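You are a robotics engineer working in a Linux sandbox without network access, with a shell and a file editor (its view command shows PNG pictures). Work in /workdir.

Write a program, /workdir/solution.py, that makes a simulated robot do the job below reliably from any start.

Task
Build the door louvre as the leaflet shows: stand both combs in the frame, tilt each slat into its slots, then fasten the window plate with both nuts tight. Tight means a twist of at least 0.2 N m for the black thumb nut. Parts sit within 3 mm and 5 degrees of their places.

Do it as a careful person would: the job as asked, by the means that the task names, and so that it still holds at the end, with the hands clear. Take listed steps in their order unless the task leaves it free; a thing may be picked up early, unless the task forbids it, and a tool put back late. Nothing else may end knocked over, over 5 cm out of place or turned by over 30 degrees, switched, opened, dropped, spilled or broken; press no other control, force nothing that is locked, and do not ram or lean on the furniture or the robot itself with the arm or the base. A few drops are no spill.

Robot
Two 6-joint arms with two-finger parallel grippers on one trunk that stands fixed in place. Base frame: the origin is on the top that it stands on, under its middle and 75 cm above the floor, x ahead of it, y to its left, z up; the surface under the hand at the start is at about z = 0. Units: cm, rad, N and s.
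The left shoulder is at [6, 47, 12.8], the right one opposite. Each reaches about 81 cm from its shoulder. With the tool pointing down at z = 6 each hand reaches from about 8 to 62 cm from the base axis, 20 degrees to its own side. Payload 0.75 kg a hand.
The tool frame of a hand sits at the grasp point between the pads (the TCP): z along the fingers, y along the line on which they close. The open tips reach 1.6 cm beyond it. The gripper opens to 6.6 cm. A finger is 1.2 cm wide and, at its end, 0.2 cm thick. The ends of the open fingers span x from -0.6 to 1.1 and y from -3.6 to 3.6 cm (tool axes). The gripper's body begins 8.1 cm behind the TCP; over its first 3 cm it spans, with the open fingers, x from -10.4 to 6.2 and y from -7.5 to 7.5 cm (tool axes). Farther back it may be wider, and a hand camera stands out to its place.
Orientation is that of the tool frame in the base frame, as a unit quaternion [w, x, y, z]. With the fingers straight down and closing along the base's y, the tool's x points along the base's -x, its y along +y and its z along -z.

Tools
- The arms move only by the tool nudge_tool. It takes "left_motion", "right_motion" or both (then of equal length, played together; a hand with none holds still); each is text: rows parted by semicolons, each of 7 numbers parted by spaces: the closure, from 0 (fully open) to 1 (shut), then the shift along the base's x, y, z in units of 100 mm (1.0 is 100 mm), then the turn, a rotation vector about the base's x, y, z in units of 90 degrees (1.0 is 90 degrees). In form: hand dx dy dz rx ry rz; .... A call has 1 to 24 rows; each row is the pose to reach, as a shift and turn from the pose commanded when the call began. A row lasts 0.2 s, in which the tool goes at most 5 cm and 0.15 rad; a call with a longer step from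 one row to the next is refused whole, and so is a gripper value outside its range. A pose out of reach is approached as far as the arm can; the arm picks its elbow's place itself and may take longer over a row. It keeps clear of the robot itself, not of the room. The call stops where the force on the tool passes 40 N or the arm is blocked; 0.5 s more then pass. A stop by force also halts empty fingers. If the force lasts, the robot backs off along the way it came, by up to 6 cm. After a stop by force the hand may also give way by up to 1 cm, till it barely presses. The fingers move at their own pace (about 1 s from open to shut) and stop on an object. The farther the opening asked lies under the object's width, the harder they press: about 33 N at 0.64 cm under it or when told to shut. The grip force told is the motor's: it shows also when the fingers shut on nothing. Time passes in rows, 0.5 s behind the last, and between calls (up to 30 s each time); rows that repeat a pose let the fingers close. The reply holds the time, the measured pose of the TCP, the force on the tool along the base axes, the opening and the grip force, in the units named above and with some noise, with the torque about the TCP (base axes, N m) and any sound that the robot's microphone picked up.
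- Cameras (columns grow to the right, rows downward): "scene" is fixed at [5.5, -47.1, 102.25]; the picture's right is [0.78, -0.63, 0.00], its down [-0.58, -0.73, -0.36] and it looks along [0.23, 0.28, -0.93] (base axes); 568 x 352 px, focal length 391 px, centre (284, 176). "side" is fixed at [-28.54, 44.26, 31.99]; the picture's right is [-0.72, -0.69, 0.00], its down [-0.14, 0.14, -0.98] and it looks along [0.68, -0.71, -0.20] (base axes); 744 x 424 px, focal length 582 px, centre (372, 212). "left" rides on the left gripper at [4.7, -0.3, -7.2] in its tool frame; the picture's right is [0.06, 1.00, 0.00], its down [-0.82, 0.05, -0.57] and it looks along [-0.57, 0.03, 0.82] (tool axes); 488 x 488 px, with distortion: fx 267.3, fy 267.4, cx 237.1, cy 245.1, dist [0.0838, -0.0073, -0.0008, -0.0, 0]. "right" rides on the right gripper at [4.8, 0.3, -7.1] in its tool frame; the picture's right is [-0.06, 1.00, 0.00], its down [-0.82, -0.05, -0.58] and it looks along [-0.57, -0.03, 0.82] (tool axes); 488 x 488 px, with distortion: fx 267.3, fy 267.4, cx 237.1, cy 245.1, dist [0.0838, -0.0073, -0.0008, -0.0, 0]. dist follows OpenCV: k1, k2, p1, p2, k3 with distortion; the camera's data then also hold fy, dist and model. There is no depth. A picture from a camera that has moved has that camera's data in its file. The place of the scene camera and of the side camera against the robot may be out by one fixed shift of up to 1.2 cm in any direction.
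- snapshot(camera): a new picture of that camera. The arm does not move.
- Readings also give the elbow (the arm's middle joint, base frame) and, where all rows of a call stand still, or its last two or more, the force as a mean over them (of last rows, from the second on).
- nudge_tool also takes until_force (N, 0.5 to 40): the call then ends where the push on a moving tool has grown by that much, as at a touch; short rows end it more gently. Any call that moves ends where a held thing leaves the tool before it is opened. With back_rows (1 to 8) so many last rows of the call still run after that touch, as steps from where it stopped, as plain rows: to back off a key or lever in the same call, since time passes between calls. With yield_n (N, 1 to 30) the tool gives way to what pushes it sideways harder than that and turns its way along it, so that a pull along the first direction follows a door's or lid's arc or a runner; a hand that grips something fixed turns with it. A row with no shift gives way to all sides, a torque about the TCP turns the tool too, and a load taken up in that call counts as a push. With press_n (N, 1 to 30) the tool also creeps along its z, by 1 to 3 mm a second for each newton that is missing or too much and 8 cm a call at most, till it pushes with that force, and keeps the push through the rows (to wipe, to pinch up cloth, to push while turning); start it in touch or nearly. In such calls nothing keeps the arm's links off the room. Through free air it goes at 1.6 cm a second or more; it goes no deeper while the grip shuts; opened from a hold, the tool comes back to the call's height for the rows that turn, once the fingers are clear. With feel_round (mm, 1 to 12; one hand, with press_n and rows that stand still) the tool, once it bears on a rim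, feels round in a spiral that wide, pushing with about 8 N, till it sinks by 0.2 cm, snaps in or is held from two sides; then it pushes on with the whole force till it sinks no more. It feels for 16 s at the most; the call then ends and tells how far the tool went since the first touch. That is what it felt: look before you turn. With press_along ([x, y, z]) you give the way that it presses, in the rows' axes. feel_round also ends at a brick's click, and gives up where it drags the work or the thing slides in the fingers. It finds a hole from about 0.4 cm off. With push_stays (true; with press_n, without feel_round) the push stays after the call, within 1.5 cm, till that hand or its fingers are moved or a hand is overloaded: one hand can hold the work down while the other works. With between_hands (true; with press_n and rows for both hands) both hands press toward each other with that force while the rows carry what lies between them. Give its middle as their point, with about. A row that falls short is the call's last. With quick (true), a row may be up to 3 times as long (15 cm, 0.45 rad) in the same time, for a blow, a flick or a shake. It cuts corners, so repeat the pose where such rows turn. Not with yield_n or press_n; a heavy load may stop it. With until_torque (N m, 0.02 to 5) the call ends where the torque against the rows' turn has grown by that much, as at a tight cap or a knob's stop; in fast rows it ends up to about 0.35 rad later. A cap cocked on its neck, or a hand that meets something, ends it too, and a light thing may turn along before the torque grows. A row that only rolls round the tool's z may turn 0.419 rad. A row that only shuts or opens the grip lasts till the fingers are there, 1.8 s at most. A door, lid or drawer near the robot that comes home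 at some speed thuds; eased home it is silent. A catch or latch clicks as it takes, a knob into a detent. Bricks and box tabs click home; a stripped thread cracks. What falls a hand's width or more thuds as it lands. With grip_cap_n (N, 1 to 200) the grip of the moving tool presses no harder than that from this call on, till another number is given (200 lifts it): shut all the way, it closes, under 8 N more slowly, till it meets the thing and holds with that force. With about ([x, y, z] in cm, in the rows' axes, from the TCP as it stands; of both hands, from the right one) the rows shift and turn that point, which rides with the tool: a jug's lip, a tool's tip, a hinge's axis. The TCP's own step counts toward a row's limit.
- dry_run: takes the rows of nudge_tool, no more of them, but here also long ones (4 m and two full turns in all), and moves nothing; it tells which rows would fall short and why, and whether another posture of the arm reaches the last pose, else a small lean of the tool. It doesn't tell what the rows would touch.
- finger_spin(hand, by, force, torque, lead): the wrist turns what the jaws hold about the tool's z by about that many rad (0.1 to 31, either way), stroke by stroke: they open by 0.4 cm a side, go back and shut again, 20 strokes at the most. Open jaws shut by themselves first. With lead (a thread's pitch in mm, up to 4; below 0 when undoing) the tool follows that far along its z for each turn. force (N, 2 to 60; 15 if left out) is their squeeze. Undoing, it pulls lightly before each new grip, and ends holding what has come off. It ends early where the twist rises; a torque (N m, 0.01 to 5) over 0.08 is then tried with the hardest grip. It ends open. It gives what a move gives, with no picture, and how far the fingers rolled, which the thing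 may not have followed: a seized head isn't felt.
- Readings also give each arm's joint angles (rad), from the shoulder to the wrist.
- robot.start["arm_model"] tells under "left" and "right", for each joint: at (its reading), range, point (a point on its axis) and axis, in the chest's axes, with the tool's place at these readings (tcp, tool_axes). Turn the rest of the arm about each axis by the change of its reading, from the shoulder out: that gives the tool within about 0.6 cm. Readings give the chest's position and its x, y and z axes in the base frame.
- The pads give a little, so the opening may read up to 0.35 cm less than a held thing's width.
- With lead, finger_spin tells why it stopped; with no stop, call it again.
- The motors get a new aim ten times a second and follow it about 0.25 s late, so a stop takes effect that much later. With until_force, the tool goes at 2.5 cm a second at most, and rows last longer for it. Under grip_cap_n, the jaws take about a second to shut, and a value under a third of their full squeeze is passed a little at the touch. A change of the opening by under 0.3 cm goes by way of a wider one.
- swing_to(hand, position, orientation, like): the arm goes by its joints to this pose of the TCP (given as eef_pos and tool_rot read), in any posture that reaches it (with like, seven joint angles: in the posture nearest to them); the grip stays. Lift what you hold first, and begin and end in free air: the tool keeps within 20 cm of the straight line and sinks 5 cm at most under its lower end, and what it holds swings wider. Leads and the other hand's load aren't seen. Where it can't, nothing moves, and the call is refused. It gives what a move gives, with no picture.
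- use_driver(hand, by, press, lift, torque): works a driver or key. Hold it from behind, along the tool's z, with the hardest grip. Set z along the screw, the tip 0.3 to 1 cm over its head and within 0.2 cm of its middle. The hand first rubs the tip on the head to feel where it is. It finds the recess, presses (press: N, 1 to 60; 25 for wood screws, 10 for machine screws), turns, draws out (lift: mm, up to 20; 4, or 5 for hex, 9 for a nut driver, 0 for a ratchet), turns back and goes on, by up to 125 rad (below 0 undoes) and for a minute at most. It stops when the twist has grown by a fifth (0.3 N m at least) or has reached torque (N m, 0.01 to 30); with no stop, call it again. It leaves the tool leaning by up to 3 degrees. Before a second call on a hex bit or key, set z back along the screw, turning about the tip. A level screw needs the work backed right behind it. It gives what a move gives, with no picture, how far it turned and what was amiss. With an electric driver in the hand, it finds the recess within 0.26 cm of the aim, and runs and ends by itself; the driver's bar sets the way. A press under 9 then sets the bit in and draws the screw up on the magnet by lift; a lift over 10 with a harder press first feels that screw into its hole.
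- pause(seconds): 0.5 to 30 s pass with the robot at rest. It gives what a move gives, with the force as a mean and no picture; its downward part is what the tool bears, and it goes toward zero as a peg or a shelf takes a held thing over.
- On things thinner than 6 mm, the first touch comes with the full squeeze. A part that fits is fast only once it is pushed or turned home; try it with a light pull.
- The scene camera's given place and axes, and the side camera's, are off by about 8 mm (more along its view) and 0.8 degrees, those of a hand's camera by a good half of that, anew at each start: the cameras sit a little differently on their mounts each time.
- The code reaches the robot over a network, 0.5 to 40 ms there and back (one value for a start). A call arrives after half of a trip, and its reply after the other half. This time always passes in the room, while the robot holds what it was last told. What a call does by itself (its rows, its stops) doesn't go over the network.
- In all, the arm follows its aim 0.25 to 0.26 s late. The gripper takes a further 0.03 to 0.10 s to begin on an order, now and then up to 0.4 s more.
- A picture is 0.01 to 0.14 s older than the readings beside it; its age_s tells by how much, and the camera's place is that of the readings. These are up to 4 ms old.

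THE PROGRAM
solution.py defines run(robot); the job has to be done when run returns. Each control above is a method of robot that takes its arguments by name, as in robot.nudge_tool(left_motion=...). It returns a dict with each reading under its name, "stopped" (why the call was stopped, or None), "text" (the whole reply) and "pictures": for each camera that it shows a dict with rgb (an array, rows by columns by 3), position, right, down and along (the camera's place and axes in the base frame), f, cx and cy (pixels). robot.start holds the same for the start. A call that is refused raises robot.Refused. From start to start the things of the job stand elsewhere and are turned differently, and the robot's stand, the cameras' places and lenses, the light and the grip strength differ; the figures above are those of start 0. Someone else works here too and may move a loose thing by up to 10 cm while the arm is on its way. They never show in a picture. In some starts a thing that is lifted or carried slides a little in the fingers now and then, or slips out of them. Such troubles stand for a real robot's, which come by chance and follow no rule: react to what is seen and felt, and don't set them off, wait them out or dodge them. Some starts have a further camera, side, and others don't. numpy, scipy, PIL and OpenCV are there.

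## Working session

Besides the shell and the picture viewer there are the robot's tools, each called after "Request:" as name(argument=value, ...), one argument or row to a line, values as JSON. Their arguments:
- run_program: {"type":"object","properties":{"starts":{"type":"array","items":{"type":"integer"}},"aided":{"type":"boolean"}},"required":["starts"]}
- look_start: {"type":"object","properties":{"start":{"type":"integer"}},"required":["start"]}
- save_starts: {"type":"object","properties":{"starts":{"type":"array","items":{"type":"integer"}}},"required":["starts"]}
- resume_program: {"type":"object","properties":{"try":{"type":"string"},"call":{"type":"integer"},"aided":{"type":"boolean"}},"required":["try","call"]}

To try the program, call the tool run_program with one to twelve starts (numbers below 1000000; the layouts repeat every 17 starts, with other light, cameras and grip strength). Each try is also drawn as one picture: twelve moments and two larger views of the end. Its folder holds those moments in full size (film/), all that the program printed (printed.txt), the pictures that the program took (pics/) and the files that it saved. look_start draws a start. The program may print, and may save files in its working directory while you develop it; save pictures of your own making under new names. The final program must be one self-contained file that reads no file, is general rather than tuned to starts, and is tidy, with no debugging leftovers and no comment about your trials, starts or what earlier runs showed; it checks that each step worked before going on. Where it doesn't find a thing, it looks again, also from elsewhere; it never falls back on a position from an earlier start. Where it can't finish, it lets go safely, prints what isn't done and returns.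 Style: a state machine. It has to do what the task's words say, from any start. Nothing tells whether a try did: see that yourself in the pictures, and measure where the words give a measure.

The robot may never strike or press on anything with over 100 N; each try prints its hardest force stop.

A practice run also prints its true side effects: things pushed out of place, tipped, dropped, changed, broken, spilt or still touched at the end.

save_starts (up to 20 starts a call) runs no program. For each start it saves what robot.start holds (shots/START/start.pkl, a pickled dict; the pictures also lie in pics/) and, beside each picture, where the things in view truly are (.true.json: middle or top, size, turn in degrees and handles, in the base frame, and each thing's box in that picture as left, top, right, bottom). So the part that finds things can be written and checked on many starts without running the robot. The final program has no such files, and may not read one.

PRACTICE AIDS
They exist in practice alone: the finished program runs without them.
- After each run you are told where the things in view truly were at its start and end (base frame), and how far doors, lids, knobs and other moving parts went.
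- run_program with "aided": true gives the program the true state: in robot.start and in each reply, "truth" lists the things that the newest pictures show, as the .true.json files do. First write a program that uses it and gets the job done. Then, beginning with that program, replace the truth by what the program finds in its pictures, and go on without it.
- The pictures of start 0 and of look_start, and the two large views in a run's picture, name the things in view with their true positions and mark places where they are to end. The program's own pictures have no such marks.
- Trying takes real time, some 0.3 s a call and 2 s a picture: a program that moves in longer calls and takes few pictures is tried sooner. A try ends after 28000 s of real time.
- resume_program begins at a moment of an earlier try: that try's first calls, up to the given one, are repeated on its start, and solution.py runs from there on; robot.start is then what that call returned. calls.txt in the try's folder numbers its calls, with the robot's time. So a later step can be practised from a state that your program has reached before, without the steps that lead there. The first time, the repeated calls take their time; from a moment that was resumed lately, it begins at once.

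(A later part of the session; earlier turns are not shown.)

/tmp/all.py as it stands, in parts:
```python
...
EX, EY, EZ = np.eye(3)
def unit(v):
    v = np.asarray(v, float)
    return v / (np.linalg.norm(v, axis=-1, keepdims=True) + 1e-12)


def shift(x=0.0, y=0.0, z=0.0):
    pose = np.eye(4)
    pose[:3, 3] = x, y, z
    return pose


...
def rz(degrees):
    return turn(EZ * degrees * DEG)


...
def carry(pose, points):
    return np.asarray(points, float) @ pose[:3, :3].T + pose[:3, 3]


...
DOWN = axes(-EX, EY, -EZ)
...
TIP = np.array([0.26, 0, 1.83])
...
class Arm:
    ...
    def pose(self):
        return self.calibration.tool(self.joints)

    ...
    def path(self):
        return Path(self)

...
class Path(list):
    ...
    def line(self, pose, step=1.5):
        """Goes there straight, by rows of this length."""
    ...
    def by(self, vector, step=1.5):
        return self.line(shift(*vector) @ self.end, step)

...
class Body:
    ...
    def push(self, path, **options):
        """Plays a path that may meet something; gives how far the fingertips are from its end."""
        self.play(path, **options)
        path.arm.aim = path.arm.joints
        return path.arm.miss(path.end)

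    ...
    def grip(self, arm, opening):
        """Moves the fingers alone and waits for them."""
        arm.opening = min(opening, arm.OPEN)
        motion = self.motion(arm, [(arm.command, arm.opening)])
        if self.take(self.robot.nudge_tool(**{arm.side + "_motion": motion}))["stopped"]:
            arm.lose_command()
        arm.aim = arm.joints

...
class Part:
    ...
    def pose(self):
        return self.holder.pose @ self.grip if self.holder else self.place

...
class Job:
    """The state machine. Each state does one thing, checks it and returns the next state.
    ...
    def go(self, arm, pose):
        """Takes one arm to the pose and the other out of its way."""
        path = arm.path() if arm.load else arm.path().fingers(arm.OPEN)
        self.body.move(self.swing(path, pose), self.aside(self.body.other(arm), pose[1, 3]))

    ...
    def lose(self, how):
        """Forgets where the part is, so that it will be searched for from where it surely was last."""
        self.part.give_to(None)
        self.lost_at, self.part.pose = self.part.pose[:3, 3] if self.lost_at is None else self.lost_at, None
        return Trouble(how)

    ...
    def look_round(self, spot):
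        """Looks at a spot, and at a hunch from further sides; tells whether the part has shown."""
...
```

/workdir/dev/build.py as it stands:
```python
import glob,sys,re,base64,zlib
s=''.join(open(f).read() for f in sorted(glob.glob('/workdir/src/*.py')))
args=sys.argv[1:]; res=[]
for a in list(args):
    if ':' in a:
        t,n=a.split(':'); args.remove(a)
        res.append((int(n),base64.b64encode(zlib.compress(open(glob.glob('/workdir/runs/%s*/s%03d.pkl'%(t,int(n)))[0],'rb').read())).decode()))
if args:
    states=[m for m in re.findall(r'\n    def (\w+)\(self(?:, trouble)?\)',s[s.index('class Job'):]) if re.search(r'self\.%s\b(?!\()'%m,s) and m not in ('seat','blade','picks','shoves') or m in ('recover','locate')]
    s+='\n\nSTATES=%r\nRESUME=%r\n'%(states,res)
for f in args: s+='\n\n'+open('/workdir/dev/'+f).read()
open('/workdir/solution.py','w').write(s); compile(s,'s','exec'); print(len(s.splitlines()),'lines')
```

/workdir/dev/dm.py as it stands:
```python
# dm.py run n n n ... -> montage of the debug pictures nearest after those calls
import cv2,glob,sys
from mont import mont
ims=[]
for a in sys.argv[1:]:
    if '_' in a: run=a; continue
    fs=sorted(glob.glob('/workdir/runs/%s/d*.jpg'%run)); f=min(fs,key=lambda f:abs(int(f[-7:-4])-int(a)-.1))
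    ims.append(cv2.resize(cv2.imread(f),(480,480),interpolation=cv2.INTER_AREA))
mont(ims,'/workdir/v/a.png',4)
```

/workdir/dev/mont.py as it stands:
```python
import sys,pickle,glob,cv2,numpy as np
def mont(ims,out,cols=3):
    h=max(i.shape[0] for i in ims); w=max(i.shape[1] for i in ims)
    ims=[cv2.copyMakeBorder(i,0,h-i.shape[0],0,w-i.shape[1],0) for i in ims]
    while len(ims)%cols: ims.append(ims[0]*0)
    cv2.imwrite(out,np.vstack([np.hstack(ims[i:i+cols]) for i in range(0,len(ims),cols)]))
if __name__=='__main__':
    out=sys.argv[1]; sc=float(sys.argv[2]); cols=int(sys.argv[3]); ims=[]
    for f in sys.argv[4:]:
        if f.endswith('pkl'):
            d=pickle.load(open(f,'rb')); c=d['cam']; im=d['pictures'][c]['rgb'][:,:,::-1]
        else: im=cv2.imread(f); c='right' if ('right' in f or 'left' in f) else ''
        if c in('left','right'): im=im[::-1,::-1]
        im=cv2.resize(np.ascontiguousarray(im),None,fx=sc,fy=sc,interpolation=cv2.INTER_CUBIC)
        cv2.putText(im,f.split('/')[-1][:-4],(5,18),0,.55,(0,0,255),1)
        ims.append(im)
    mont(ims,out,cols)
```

View /workdir/v/a.png

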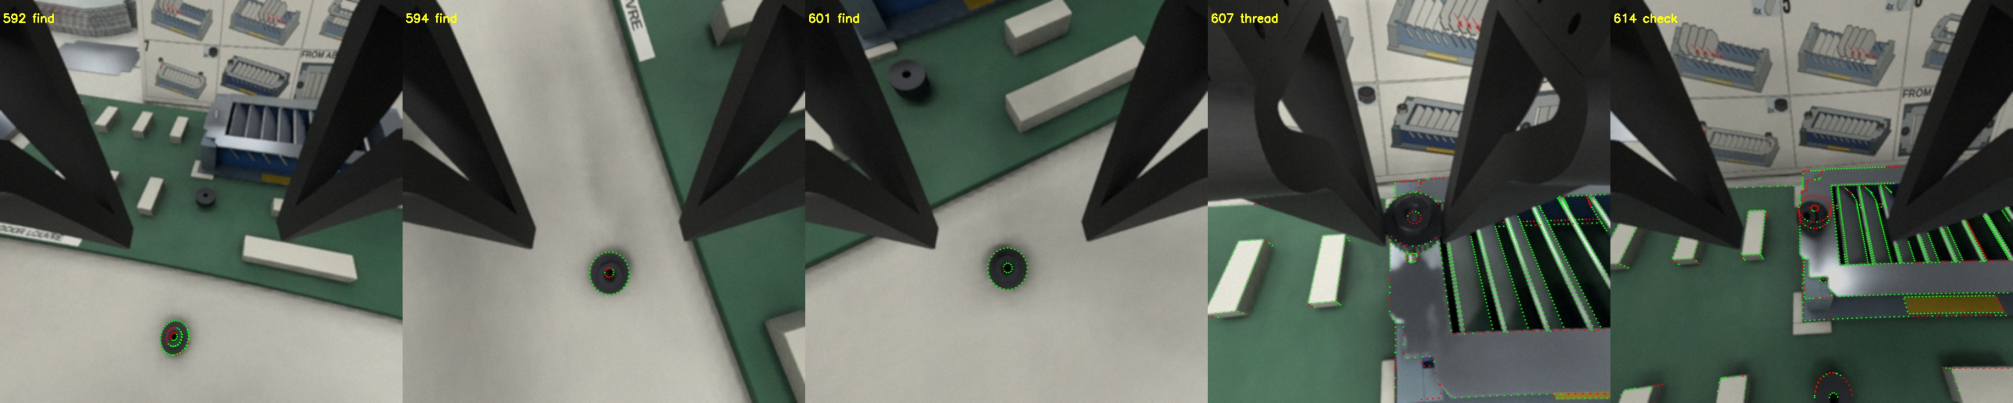

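```bash
cd /workdir/dev; cat > x1.py <<'E'
def shove(s):
    arm=s.right; P=s.part.pose; spot=carry(P,(0,-1.0,0)); spot[2]=P[2,3]+0.15
    way=-s.bench.board.pose[:3,0]; way=(way*1+s.bench.board.pose[:3,1]*-1.2); way=unit(way)
    first=shift(*spot-(0,0,0.6))@DOWN@shift(*-TIP); last=shift(*4*way)@first
    s.go(arm,shift(z=5)@first); s.body.grip(arm,0)
    s.body.push(arm.path().line(first,0.7)); s.body.push(arm.path().line(last,0.5),until_force=20); s.body.push(arm.path().by(5*EZ))
    s.lose(''); s.look_round(s.lost_at)
    P=s.part.pose; spot=carry(P,(0,-1.0,0)); spot[2]=P[2,3]+0.15; way=s.bench.board.pose[:3,1]*-1
    first=shift(*spot-(0,0,0.3))@rz(60)@DOWN@shift(*-TIP); last=shift(*4*way)@first
    s.go(arm,shift(z=5)@first); s.body.grip(arm,0)
    s.body.push(arm.path().line(first,0.7).line(last,0.5)); s.body.push(arm.path().by(5*EZ))
    s.lose(''); s.look_round(s.lost_at)
    return None
Job.shove=shove
E
python3 build.py dbg.py x1.py 029_start86:52
```

```text
2432 lines
```

Request:
resume_program(
  try="029_start86",
  call=52,
  aided=true,
)

```text
start 86: the program ran to its end; ended at 152 s after 17 calls; force stops 0; side effects: none; picture: runs/030_start86/film.png
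truly, at the start (base frame, cm): comb plate middle [25.0, -24.5, 2.9], turned -90.0 degrees; comb plate middle [36.2, -59.0, 2.9], turned 0.0 degrees; louvre slat middle [43.6, -6.5, 2.8], turned -90.0 degrees; louvre slat middle [29.8, -6.5, 2.8], turned -90.0 degrees; louvre slat middle [43.6, -0.3, 2.8], turned -90.0 degrees; louvre slat middle [29.8, -0.3, 2.8], turned -90.0 degrees; louvre slat middle [43.6, 5.9, 2.8], turned -90.0 degrees; louvre slat middle [29.8, 5.9, 2.8], turned -90.0 degrees; louvre slat middle [43.6, 12.1, 2.8], turned -90.0 degrees; louvre slat middle [29.8, 12.1, 2.8], turned -90.0 degrees; louvre slat middle [31.2, -24.5, 2.8], turned 0.0 degrees; small window plate middle [36.2, -47.3, 2.8], turned 0.0 degrees; black thumb nut middle [20.4, -0.9, 1.0], turned 56.0 degrees; black thumb nut middle [15.3, -24.5, 0.8], turned -23.0 degrees; louvre frame middle [42.4, -24.5, 4.3], turned -90.0 degrees; green kitting board middle [36.2, -24.5, 1.4], turned -90.0 degrees
truly, at the end (base frame, cm): comb plate middle [17.5, -30.2, 0.2], turned -88.0 degrees; comb plate middle [36.2, -59.0, 2.9], turned 0.0 degrees; louvre slat middle [43.6, -6.5, 2.8], turned -90.0 degrees; louvre slat middle [29.8, -6.5, 2.8], turned -90.0 degrees; louvre slat middle [43.6, -0.3, 2.8], turned -90.0 degrees; louvre slat middle [29.8, -0.3, 2.8], turned -90.0 degrees; louvre slat middle [43.6, 5.9, 2.8], turned -90.0 degrees; louvre slat middle [29.8, 5.9, 2.8], turned -90.0 degrees; louvre slat middle [43.6, 12.1, 2.8], turned -90.0 degrees; louvre slat middle [29.8, 12.1, 2.8], turned -90.0 degrees; louvre slat middle [31.2, -24.5, 2.8], turned 0.0 degrees; small window plate middle [36.2, -47.3, 2.8], turned 0.0 degrees; black thumb nut middle [20.4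, -0.9, 1.0], turned 56.0 degrees; black thumb nut middle [12.1, -24.9, 0.8], turned -111.0 degrees; green kitting board middle [36.2, -24.5, 1.4], turned -90.0 degrees; louvre frame middle [42.4, -24.5, 4.3], turned -90.0 degrees
Not done: 1 x comb
END 69 151.8 71.58678603172302
```

```bash
cd /workdir/runs; cat 030*/log.txt | grep "find\|push\|SAYS\|Setb" | cut -c1-200
```

```text
  55 116.7 push  r [ 0.07 -0.04  0.37 -0.18 -0.05  0.24] F [-3.3 -3.9 24.1] w 0.0
  56 119.2 push  r [ 0.41  0.59  0.39  1.27 -0.74 -0.05] F [4.1 2.5 6.4] w 0.0
  57 120.5 push  r [-0.05  0.13 -0.01  0.27  0.08 -0.04] F [-0.7  0.2 -1.3] w 0.0
           find    1 4s ['0.42 [ 17.5 -26.7   0.1] y91 p0 r0'] TRUE comb plate [17.4, -26.7, 0.2] y-87.0 t0
           find    2 7s ['0.80 [ 17.4 -26.8   0.1] y91 p0 r0'] TRUE comb plate [17.4, -26.7, 0.2] y-87.0 t0
  64 142.7 push  r [ 0.07  0.2   0.14  0.58 -0.17 -0.08] F [1.5 3.5 1.8] w 0.0
  65 144.0 push  r [ 0.11 -0.19 -0.04 -0.12 -0.14  0.23] F [ 1.2 -0.8 -1.2] w 0.0
           find    1 4s ['0.42 [ 17.5 -30.2   0.1] y91 p0 r0'] TRUE comb plate [17.5, -30.2, 0.2] y-88.0 t0
           find    2 6s ['0.85 [ 17.5 -30.2   0.2] y91 p0 r0'] TRUE comb plate [17.5, -30.2, 0.2] y-88.0 t0
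```

```bash
cd /workdir/runs; for r in 029_start88 029_start89; do grep -B14 -m1 "Setback in show" $r/log.txt | grep "grasp\|grip\|move\|SAYS" | cut -c1-170; echo; done; grep "== [srhp]\|find\|grasp\|Setb\|push\|INJ\|SAYS\|grip\|meas" 029_start88/log.txt | cut -c1-150 | grep -v "== recover\|== search" | awk '/INJECT shove/{f=1} f' | head -42
```

```text
 378 774.2 move  r [-0.02  0.12  0.28  0.26 -0.36 -0.17] F [-2.9 -3.  -0.3] w 6.59
 378 774.2 move  l [ 0.03  0.13  0.14 -0.13 -0.43 -0.1 ] F [ 1.3 -1.6 -0.2] w 6.57
           grasp   right 3.6 [33.8 -1.8  2.2] y30 p0 r23 tip [36.28 -0.19  1.25] z [-0.08  0.14 -0.99]
 381 783.3 grip  r [ 0.06 -0.11 -0.11 -0.25  0.05  0.01] F [-1.3 -3.9  6.9] w 3.28
 382 784.6 move  r [-0.14  0.11 -0.3  -0.32  0.26  0.01] F [ 0.3  0.3 -1.9] w 0.08
  SAYS 383 nudge_tool left hand out of reach, approached as far as the arm can: row 21 (row 21: the arm would meet the other arm; short by 2.4 cm and 0.14 rad) | stopped=
 383 789.7 move  r [ 1.88  0.93 -1.67 -1.19 48.91 15.23] F [0.4 0.1 1. ] w 0.08
 383 789.7 move  l [-15.79   7.01   7.36  14.72   5.38 -55.89] F [0.1 0.9 0.8] w 6.57
Setback in show: a move was stopped

 238 469.9 move  r [-0.39 -0.08  0.2   0.25 -0.12  0.34] F [-0.8 -3.5 -1.5] w 6.6
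 238 469.9 move  l [ 0.11 -0.    0.17 -0.24 -0.34 -0.23] F [ 1.7 -2.   0.6] w 6.6
           grasp   right 3.6 [24.9  1.3  2.3] y178 p8 r14 tip [22.08  1.36  0.98] z [ 0.14 -0.02 -0.99]
 241 478.1 grip  r [ 0.08  0.13  0.01  0.1  -0.35 -0.11] F [-0.2  2.   8. ] w 3.29
 242 479.4 move  r [ 0.19 -0.07 -0.34 -0.17  0.2  -0.46] F [-0.6  0.7 -2.1] w 0.08
  SAYS 243 nudge_tool left hand out of reach, approached as far as the arm can: row 9 (row 9: the arm would meet the other arm; short by 1.5 cm and 0.087 rad) | stopped i
 243 482.2 move  r [ -6.55  17.14  -5.53  73.97   6.8  -18.15] F [0.3 1.  0. ] w 0.08
 243 482.2 move  l [-10.09  19.36   2.34  44.69   6.73 -52.57] F [ 0.5 -0.7 -0.8] w 6.18
Setback in show: a move was stopped

INJECT shove
Setback in pick: no hand can take the part as it lies
== shove call 30 t 42 real 98 steps left 14
  32  58.0 grip  r [ 0.22  0.04  0.01  0.12 -0.57 -0.23] F [-0.5 -1.   0.4] w 0.0
  SAYS 33 nudge_tool stopped in row 9 (right hand): the force on the tool changed by as much as was asked; the commanded pose now lies on the row's li
  33  61.0 push  r [ 1.04  4.11  1.56  0.28 -0.2  -0.14] F [-1.3 -1.  -0.5] w 0.0
  34  62.3 push  r [ 0.34  0.35  0.67  0.68 -0.78  0.11] F [-0.1 -0.2 -1.4] w 0.0
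           find    1 10s ['0.30 [ 27.8 -24.7   2.2] y91 p0 r20'] TRUE comb plate [27.8, -24.7, 2.2] y-88.0 t24
           find    2 13s ['0.57 [ 27.8 -24.7   2.2] y91 p0 r20'] TRUE comb plate [27.8, -24.7, 2.2] y-88.0 t24
== pick call 39 t 73 real 154 steps left 14
           find    3 13s ['0.83 [ 27.8 -24.7   2.2] y91 p0 r20'] TRUE comb plate [27.8, -24.7, 2.2] y-88.0 t24
  42  98.0 push  r [ 0.38 -0.16  0.33 -0.02 -0.48 -0.97] F [ 0.8 -3.7  8. ] w 5.71
           grasp   right 4.4 [ 27.8 -24.7   2.2] y91 p0 r20 tip [ 27.42 -16.16   1.08] z [-0.12 -0.01 -0.99]
  43  99.7 grip  r [ 0.08  0.11 -0.05  0.24  0.08 -0.1 ] F [ 2.1 -1.9  5.8] w 4.12
== relay call 44 t 101 real 198 steps left 14
           meas    0.85 264 [ 0.01 -0.01 -0.09 -2.22  1.22 -0.75]
           meas    0.97 194 [-0.08  0.01  0.26  0.05  0.34 -0.06]
           meas    0.97 193 [-0.06  0.01  0.17 -2.39  1.51 -0.79]
           meas    0.85 265 [ 0.04 -0.   -0.23 -0.18 -0.26  0.03]
  50 113.5 grip  l [ 0.04 -0.08 -0.06  0.16  0.07 -0.09] F [-3.1  3.5  0.5] w 4.28
  51 114.4 grip  r [ 0.06 -0.11  0.03  0.43  0.14 -0.14] F [-0.1 -0.9  1.5] w 5.8
  SAYS 52 nudge_tool right hand out of reach, approached as far as the arm can: row 5 (row 5: the arm would meet the robot's body; short by 0.5 cm and
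Setback in relay: a move was stopped
== hand_over call 52 t 116 real 228 steps left 14
           meas    0.19 38 [-0.88 -0.01  0.21 -1.28 -3.15 -0.2 ]
           meas    0.07 15 [-0.02  0.02 -0.06  0.89 -0.28  0.02]
           meas    0.07 15 [ 0.14  0.03  0.01  1.14  0.38 -0.03]
           meas    0.16 32 [-0.55 -0.11  0.24  0.95  0.07  0.53]
Setback in hand_over: the part does not show in the fingers
  58 126.4 grip  r [ 0.03 -0.    0.09 -0.05 -0.23  0.13] F [-0.1  1.  -1.5] w 2.16
  59 127.8 push  r [-0.09 -0.14  0.11 -0.25 -0.07 -0.13] F [-1.2 -3.1 -1.8] w 2.16
== hand_over call 59 t 128 real 249 steps left 14
           meas    0.22 43 [-0.55  0.04  0.37  2.05  0.62 -0.4 ]
           meas    0.17 37 [ 0.04 -0.03  0.18 -1.5   0.4   0.13]
           meas    0.16 22 [-0.01 -0.02 -0.09 -0.91 -0.44 -0.04]
           meas    0.22 42 [-1.   -0.02  0.24 -0.82  0.28 -0.78]
Setback in hand_over: the part does not show in the fingers
  63 131.8 grip  r [ 0.01 -0.03 -0.   -0.   -0.   -0.  ] F [2.4 3.5 1.4] w 2.16
  64 133.1 push  r [-0.07 -0.04  0.11  0.11  0.    0.12] F [-2.8 -3.5 -1.8] w 2.16
== set_down call 64 t 133 real 261 steps left 14
  SAYS 65 nudge_tool stopped in row 18 (left hand): the held thing left the tool; the commanded pose is now the measured one | stopped= stopped in row
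Setback in set_down: a move was stopped
```

```bash
cd /workdir/runs; grep "== [srhp]\|find\|grasp\|Setb\|push\|INJ\|SAYS" 029_start88/log.txt | cut -c1-150 | grep -v "== recover\|== search" | awk '/INJECT comb right pick at . 29.2/{f=1} f' | head -56
```

```text
INJECT comb right pick at [ 29.2 -15.   13.8] w 0.0
Setback in relay: a move was stopped
 122 263.1 push  l [ 0.15 -0.22  0.61 -1.12 -0.33  0.04] F [ 1.5 -1.8 -2.2] w 6.17
 124 265.5 push  r [-0.04  0.12  0.26  0.27 -0.17  0.18] F [ 2.5  1.2 -1.7] w 0.6
           find    1 7s ['0.33 [ 30.7 -16.5   2.2] y171 p1 r14'] TRUE comb plate [30.6, -16.6, 2.3] y-9.0 t162
           find    2 12s ['0.64 [ 30.7 -16.5   2.3] y171 p1 r17'] TRUE comb plate [30.6, -16.6, 2.3] y-9.0 t162
== pick call 130 t 277 real 520 steps left 13
           find    3 13s ['1.05 [ 30.7 -16.5   2.2] y171 p1 r17'] TRUE comb plate [30.6, -16.6, 2.3] y-9.0 t162
 133 302.1 push  r [-0.15 -0.1   0.23  0.1  -0.37 -0.02] F [-1.6 -2.2  7. ] w 5.68
           grasp   right 4.4 [ 30.7 -16.5   2.2] y171 p1 r17 tip [ 39.14 -17.76   1.72] z [ 0.05  0.17 -0.98]
== relay call 135 t 305 real 559 steps left 13
== hand_over call 143 t 319 real 581 steps left 13
== stand call 151 t 331 real 599 steps left 13
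 158 344.6 push  r [-0.04 -0.03 -0.05 -0.19  0.13  0.05] F [ 0.3 -0.8  1.4] w 0.22
== slide_home call 159 t 345 real 624 steps left 13
 160 347.0 push  r [ 0.01  0.03  0.11 -0.02  0.27  0.15] F [-1.4 -0.7  3. ] w 0.22
 162 349.5 push  r [0.05 0.11 0.12 0.09 0.07 0.17] F [-0.5  0.8 -1.5] w 0.85
== pick call 164 t 353 real 636 steps left 12
 167 357.4 push  r [-0.07 -0.17  0.29 -0.16  0.35 -0.3 ] F [1.2 0.4 0.7] w 4.87
           grasp   right 3.6 [43.7 -6.5  2.8] y0 p0 r0 tip [42.66 -6.45  1.82] z [-0. -0. -1.]
== relay call 169 t 360 real 646 steps left 12
== hand_over call 176 t 371 real 663 steps left 12
== slot call 185 t 383 real 681 steps left 12
 189 390.8 push  r [ 0.01 -0.02 -0.02 -0.05  0.16  0.15] F [ 3.3  5.4 -1.2] w 0.08
== slide_home call 189 t 391 real 691 steps left 12
 190 392.0 push  r [ 0.02  0.02  0.01 -0.05  0.16  0.15] F [ 2.8  4.2 -0.3] w 0.08
 192 394.9 push  r [-0.07 -0.07  0.41  0.27  0.1   0.11] F [-2.9 -4.9  0. ] w 0.76
== pick call 194 t 397 real 700 steps left 11
           find    1 5s ['0.41 [ 33.5 -24.8   2.1] y89 p0 r23'] TRUE louvre slat [33.5, -24.8, 2.1] y0.0 t27
Setback in pick: no hand can take the part as it lies
== shove call 196 t 401 real 710 steps left 11
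 200 416.7 push  r [-0.52  1.34  0.21  1.31 -0.22  1.22] F [ 0.4 10.1  0.6] w 0.0
 201 418.1 push  r [ 0.01 -0.02 -0.03  0.01  0.1   0.12] F [-0.1  0.4 -1.6] w 0.0
           find    1 2s ['0.36 [ 33.2 -30.9   2.2] y89 p8 r6'] TRUE louvre slat [33.3, -30.8, 2.1] y1.0 t12
           find    2 4s ['0.64 [ 33.3 -30.8   2.2] y89 p6 r8'] TRUE louvre slat [33.3, -30.8, 2.1] y1.0 t12
== pick call 205 t 423 real 740 steps left 11
Setback in pick: no hand can take the part as it lies
== shove call 205 t 423 real 740 steps left 11
 208 434.6 push  r [-0.85  2.9   0.73  3.16 -0.88  1.79] F [-1.4 19.3  3.1] w 0.0
 209 435.9 push  r [ 0.17 -0.18  0.05 -0.21 -0.25 -0.  ] F [-0.8  0.4 -1.7] w 0.0
           find    1 4s ['0.44 [ 32.4 -31.1   2.3] y100 p11 r4'] TRUE louvre slat [32.4, -31.1, 2.1] y10.0 t9
           find    2 5s ['0.76 [ 32.4 -31.    2.2] y100 p7 r4'] TRUE louvre slat [32.4, -31.1, 2.1] y10.0 t9
== pick call 213 t 441 real 770 steps left 11
           find    3 6s ['1.13 [ 32.4 -31.    2.2] y100 p8 r3'] TRUE louvre slat [32.4, -31.1, 2.1] y10.0 t9
 216 454.6 push  r [ 0.01 -0.11 -0.18 -0.02  0.31 -0.26] F [0.7 0.5 1.4] w 4.9
           grasp   right 3.6 [ 32.4 -31.    2.2] y100 p8 r3 tip [ 31.91 -27.97   1.67] z [ 0.03  0.15 -0.99]
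== relay call 218 t 457 real 789 steps left 11
== hand_over call 225 t 468 real 803 steps left 11
== slot call 234 t 480 real 817 steps left 11
 238 487.1 push  r [ 0.04 -0.04  0.1  -0.01 -0.26  0.24] F [2.5 4.8 0.3] w 0.08
== slide_home call 238 t 487 real 825 steps left 11
 239 488.5 push  r [ 0.01  0.    0.04 -0.03 -0.05  0.17] F [ 2.2  4.8 -0.4] w 0.08
 241 491.4 push  r [-0.01 -0.1   0.29  0.37 -0.38  0.19] F [-2.7 -4.3  0.1] w 0.76
== pick call 243 t 494 real 833 steps left 10
           find    1 6s ['0.23 [30.8  2.3  2.1] y179 p2 r15'] TRUE louvre slat [30.8, 2.4, 1.3] y-90.0 t0
Setback in pick: the part is not where it was
```

```bash
cd /workdir; grep -n -A14 "^def crowding" src/*.py | cut -d- -f3- ; grep -n -A40 "^class Terrain" src/*.py | cut -d- -f3-; cat dev/q27.py; grep "SAYS 52\| 52 1\| 5[3-6] 1.*move" runs/029_start88/log.txt | cut -c1-300
```

```text
src/30_arm.py:15:def crowding(points):
    """How far ahead these points have to move to keep clear of the robot's mast and the arms' bases."""
    lack = 0
    for x, y, radius, height in ((0, 0, 8, 99), (6, 47, 12, 22), (6, -47, 12, 22)):
        depth = np.sqrt(np.maximum(radius ** 2 - (points[..., 1] - y) ** 2, 0))
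        inside = (depth > 0) & (points[..., 2] < height)
        lack = np.maximum(lack, (inside * (x + depth - points[..., 0])).max(-1))
    return lack


class Linkage:
    """An arm as its readings describe it. Joints: waist, shoulder, elbow, forearm, wrist, roll."""

    AXES = (EZ, EY, EY, EZ, EY, EZ)
    USED = [0, 1, 3, 4, 5, 6]
src/10_shapes.py:64:class Terrain:
    """The heights of the bodies that stand on the table, each widened by some room to spare."""

    CELL, CORNER, SIZE = 0.2, np.array([-20.0, -100.0]), np.array([550, 850])

    def __init__(self, bodies, spare):
        self.heights = np.zeros(self.SIZE[::-1], np.float32)
        blocks = [carry(pose @ inv(into), list(itertools.product(*zip(least, most))))
                  for shape, pose in bodies for into, least, most, _ in shape.prisms]
        for corners in sorted(blocks, key=lambda corners: corners[:, 2].max()):
            cv2.fillConvexPoly(self.heights, cv2.convexHull(self.cells(corners)), float(corners[:, 2].max()))
        size = 2 * int(round(spare / self.CELL)) + 1
        self.heights = cv2.dilate(self.heights, cv2.getStructuringElement(cv2.MORPH_ELLIPSE, (size, size)))

    def cells(self, points):
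        return np.clip(np.round((points[..., :2] - self.CORNER) / self.CELL), 0, self.SIZE - 1).astype(np.int32)

    def under(self, points):
        cells = self.cells(points)
        return self.heights[cells[..., 1], cells[..., 0]]

    def clearance(self, points):
        return (points[..., 2] - self.under(points)).min(-1)


def box(x0, x1, y0, y1):
    return [(x0, y0), (x1, y0), (x1, y1), (x0, y1)]


def disc(x, y, radius, corners=16):
    angle = np.arange(corners) * 2 * np.pi / corners
    return np.c_[x + radius * np.cos(angle), y + radius * np.sin(angle)]


def fourfold(quarter):
    """An outline from its corners in the first quadrant."""
    q = np.array(quarter, float)
    return np.vstack([q, q[::-1] * (-1, 1), -q, q[::-1] * (1, -1)])

from s1 import *
for run in ('021_start51','021_start63','028_start82','022_start72'):
  for f in sorted(glob.glob('/workdir/runs/%s/s*.pkl'%run)):
    job,name=thaw(f)
    if name!='pick' or not (job.part.on_rest or job.part.shape is NUT): continue
    K=shift(36.2,-24.5)@inv(job.bench.board.pose)
    c,a,p,w=min(job.picks(),key=lambda o:o[0]); print(run,f[-8:-4],a.side,w,np.round(carry(K@p,TIP),1),'z',p[:3,2],np.round(p[:3,0],1))
  SAYS 52 nudge_tool right hand out of reach, approached as far as the arm can: row 5 (row 5: the arm would meet the robot's body; short by 0.5 cm and 0.0 rad) | stopped= None
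  52 116.0 move  r [ 0.17  0.5   0.01 -0.09 -0.07  0.06] F [1.  0.9 1.5] w 6.59
  55 123.9 move  l [-0.43 -0.34  0.27 -0.06 -0.25 -0.43] F [-0.9  0.6 -0.1] w 4.28
  55 123.9 move  r [ 0.03  0.1   0.23  0.5  -0.09 -0.11] F [ 0.2  1.4 -0.8] w 2.16
```

```bash
cd /workdir/dev; ls ../runs/029_start88/d0[4-6]*; python3 dm.py 029_start88 47 57 62; awk '/== relay call 44/{f=1} f' ../runs/029_start88/log.txt | head -30 | cut -c1-150
```

```text
../runs/029_start88/d041.jpg
../runs/029_start88/d048.jpg
../runs/029_start88/d057.jpg
../runs/029_start88/d062.jpg
== relay call 44 t 101 real 198 steps left 14
  46 108.9 move  r [ 0.12 -0.01 -0.08 -0.25  0.04 -0.08] F [1.4 0.1 0.3] w 4.1
  46 108.9 move  l [-0.13 -0.02  0.41  0.19 -1.15 -0.29] F [-2.4  2.6  0.7] w 6.2
  47       look  r 0.79 271 [ 0.12 -0.17  0.13 -0.02  0.04 -0.05]
  48       look  l 0.74 993 [-0.18 -0.08  0.1   0.28  0.02  0.19]
           meas    0.85 264 [ 0.01 -0.01 -0.09 -2.22  1.22 -0.75]
           meas    0.97 194 [-0.08  0.01  0.26  0.05  0.34 -0.06]
           meas    0.97 193 [-0.06  0.01  0.17 -2.39  1.51 -0.79]
           meas    0.85 265 [ 0.04 -0.   -0.23 -0.18 -0.26  0.03]
  49 111.9 move  l [-0.1  -0.05  0.08 -0.13  0.01 -0.04] F [-2.4  2.4  1.4] w 6.2
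  50 113.5 grip  l [ 0.04 -0.08 -0.06  0.16  0.07 -0.09] F [-3.1  3.5  0.5] w 4.28
  51 114.4 grip  r [ 0.06 -0.11  0.03  0.43  0.14 -0.14] F [-0.1 -0.9  1.5] w 5.8
  SAYS 52 nudge_tool right hand out of reach, approached as far as the arm can: row 5 (row 5: the arm would meet the robot's body; short by 0.5 cm and
  52 116.0 move  r [ 0.17  0.5   0.01 -0.09 -0.07  0.06] F [1.  0.9 1.5] w 6.59
Setback in relay: a move was stopped
== recover call 52 t 116 real 228 steps left 14
== carry_on call 52 t 116 real 228 steps left 14
== hand_over call 52 t 116 real 228 steps left 14
  55 123.9 move  l [-0.43 -0.34  0.27 -0.06 -0.25 -0.43] F [-0.9  0.6 -0.1] w 4.28
  55 123.9 move  r [ 0.03  0.1   0.23  0.5  -0.09 -0.11] F [ 0.2  1.4 -0.8] w 2.16
  56       look  l 0.39 132 [-0.08  0.04  0.65 -0.15  0.2   0.14]
  57       look  r 0.65 456 [-0.    0.01 -0.    0.14 -0.04  0.14]
           meas    0.19 38 [-0.88 -0.01  0.21 -1.28 -3.15 -0.2 ]
           meas    0.07 15 [-0.02  0.02 -0.06  0.89 -0.28  0.02]
           meas    0.07 15 [ 0.14  0.03  0.01  1.14  0.38 -0.03]
           meas    0.16 32 [-0.55 -0.11  0.24  0.95  0.07  0.53]
Setback in hand_over: the part does not show in the fingers
== recover call 57 t 124 real 245 steps left 14
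  58 126.4 grip  r [ 0.03 -0.    0.09 -0.05 -0.23  0.13] F [-0.1  1.  -1.5] w 2.16
  59 127.8 push  r [-0.09 -0.14  0.11 -0.25 -0.07 -0.13] F [-1.2 -3.1 -1.8] w 2.16
```

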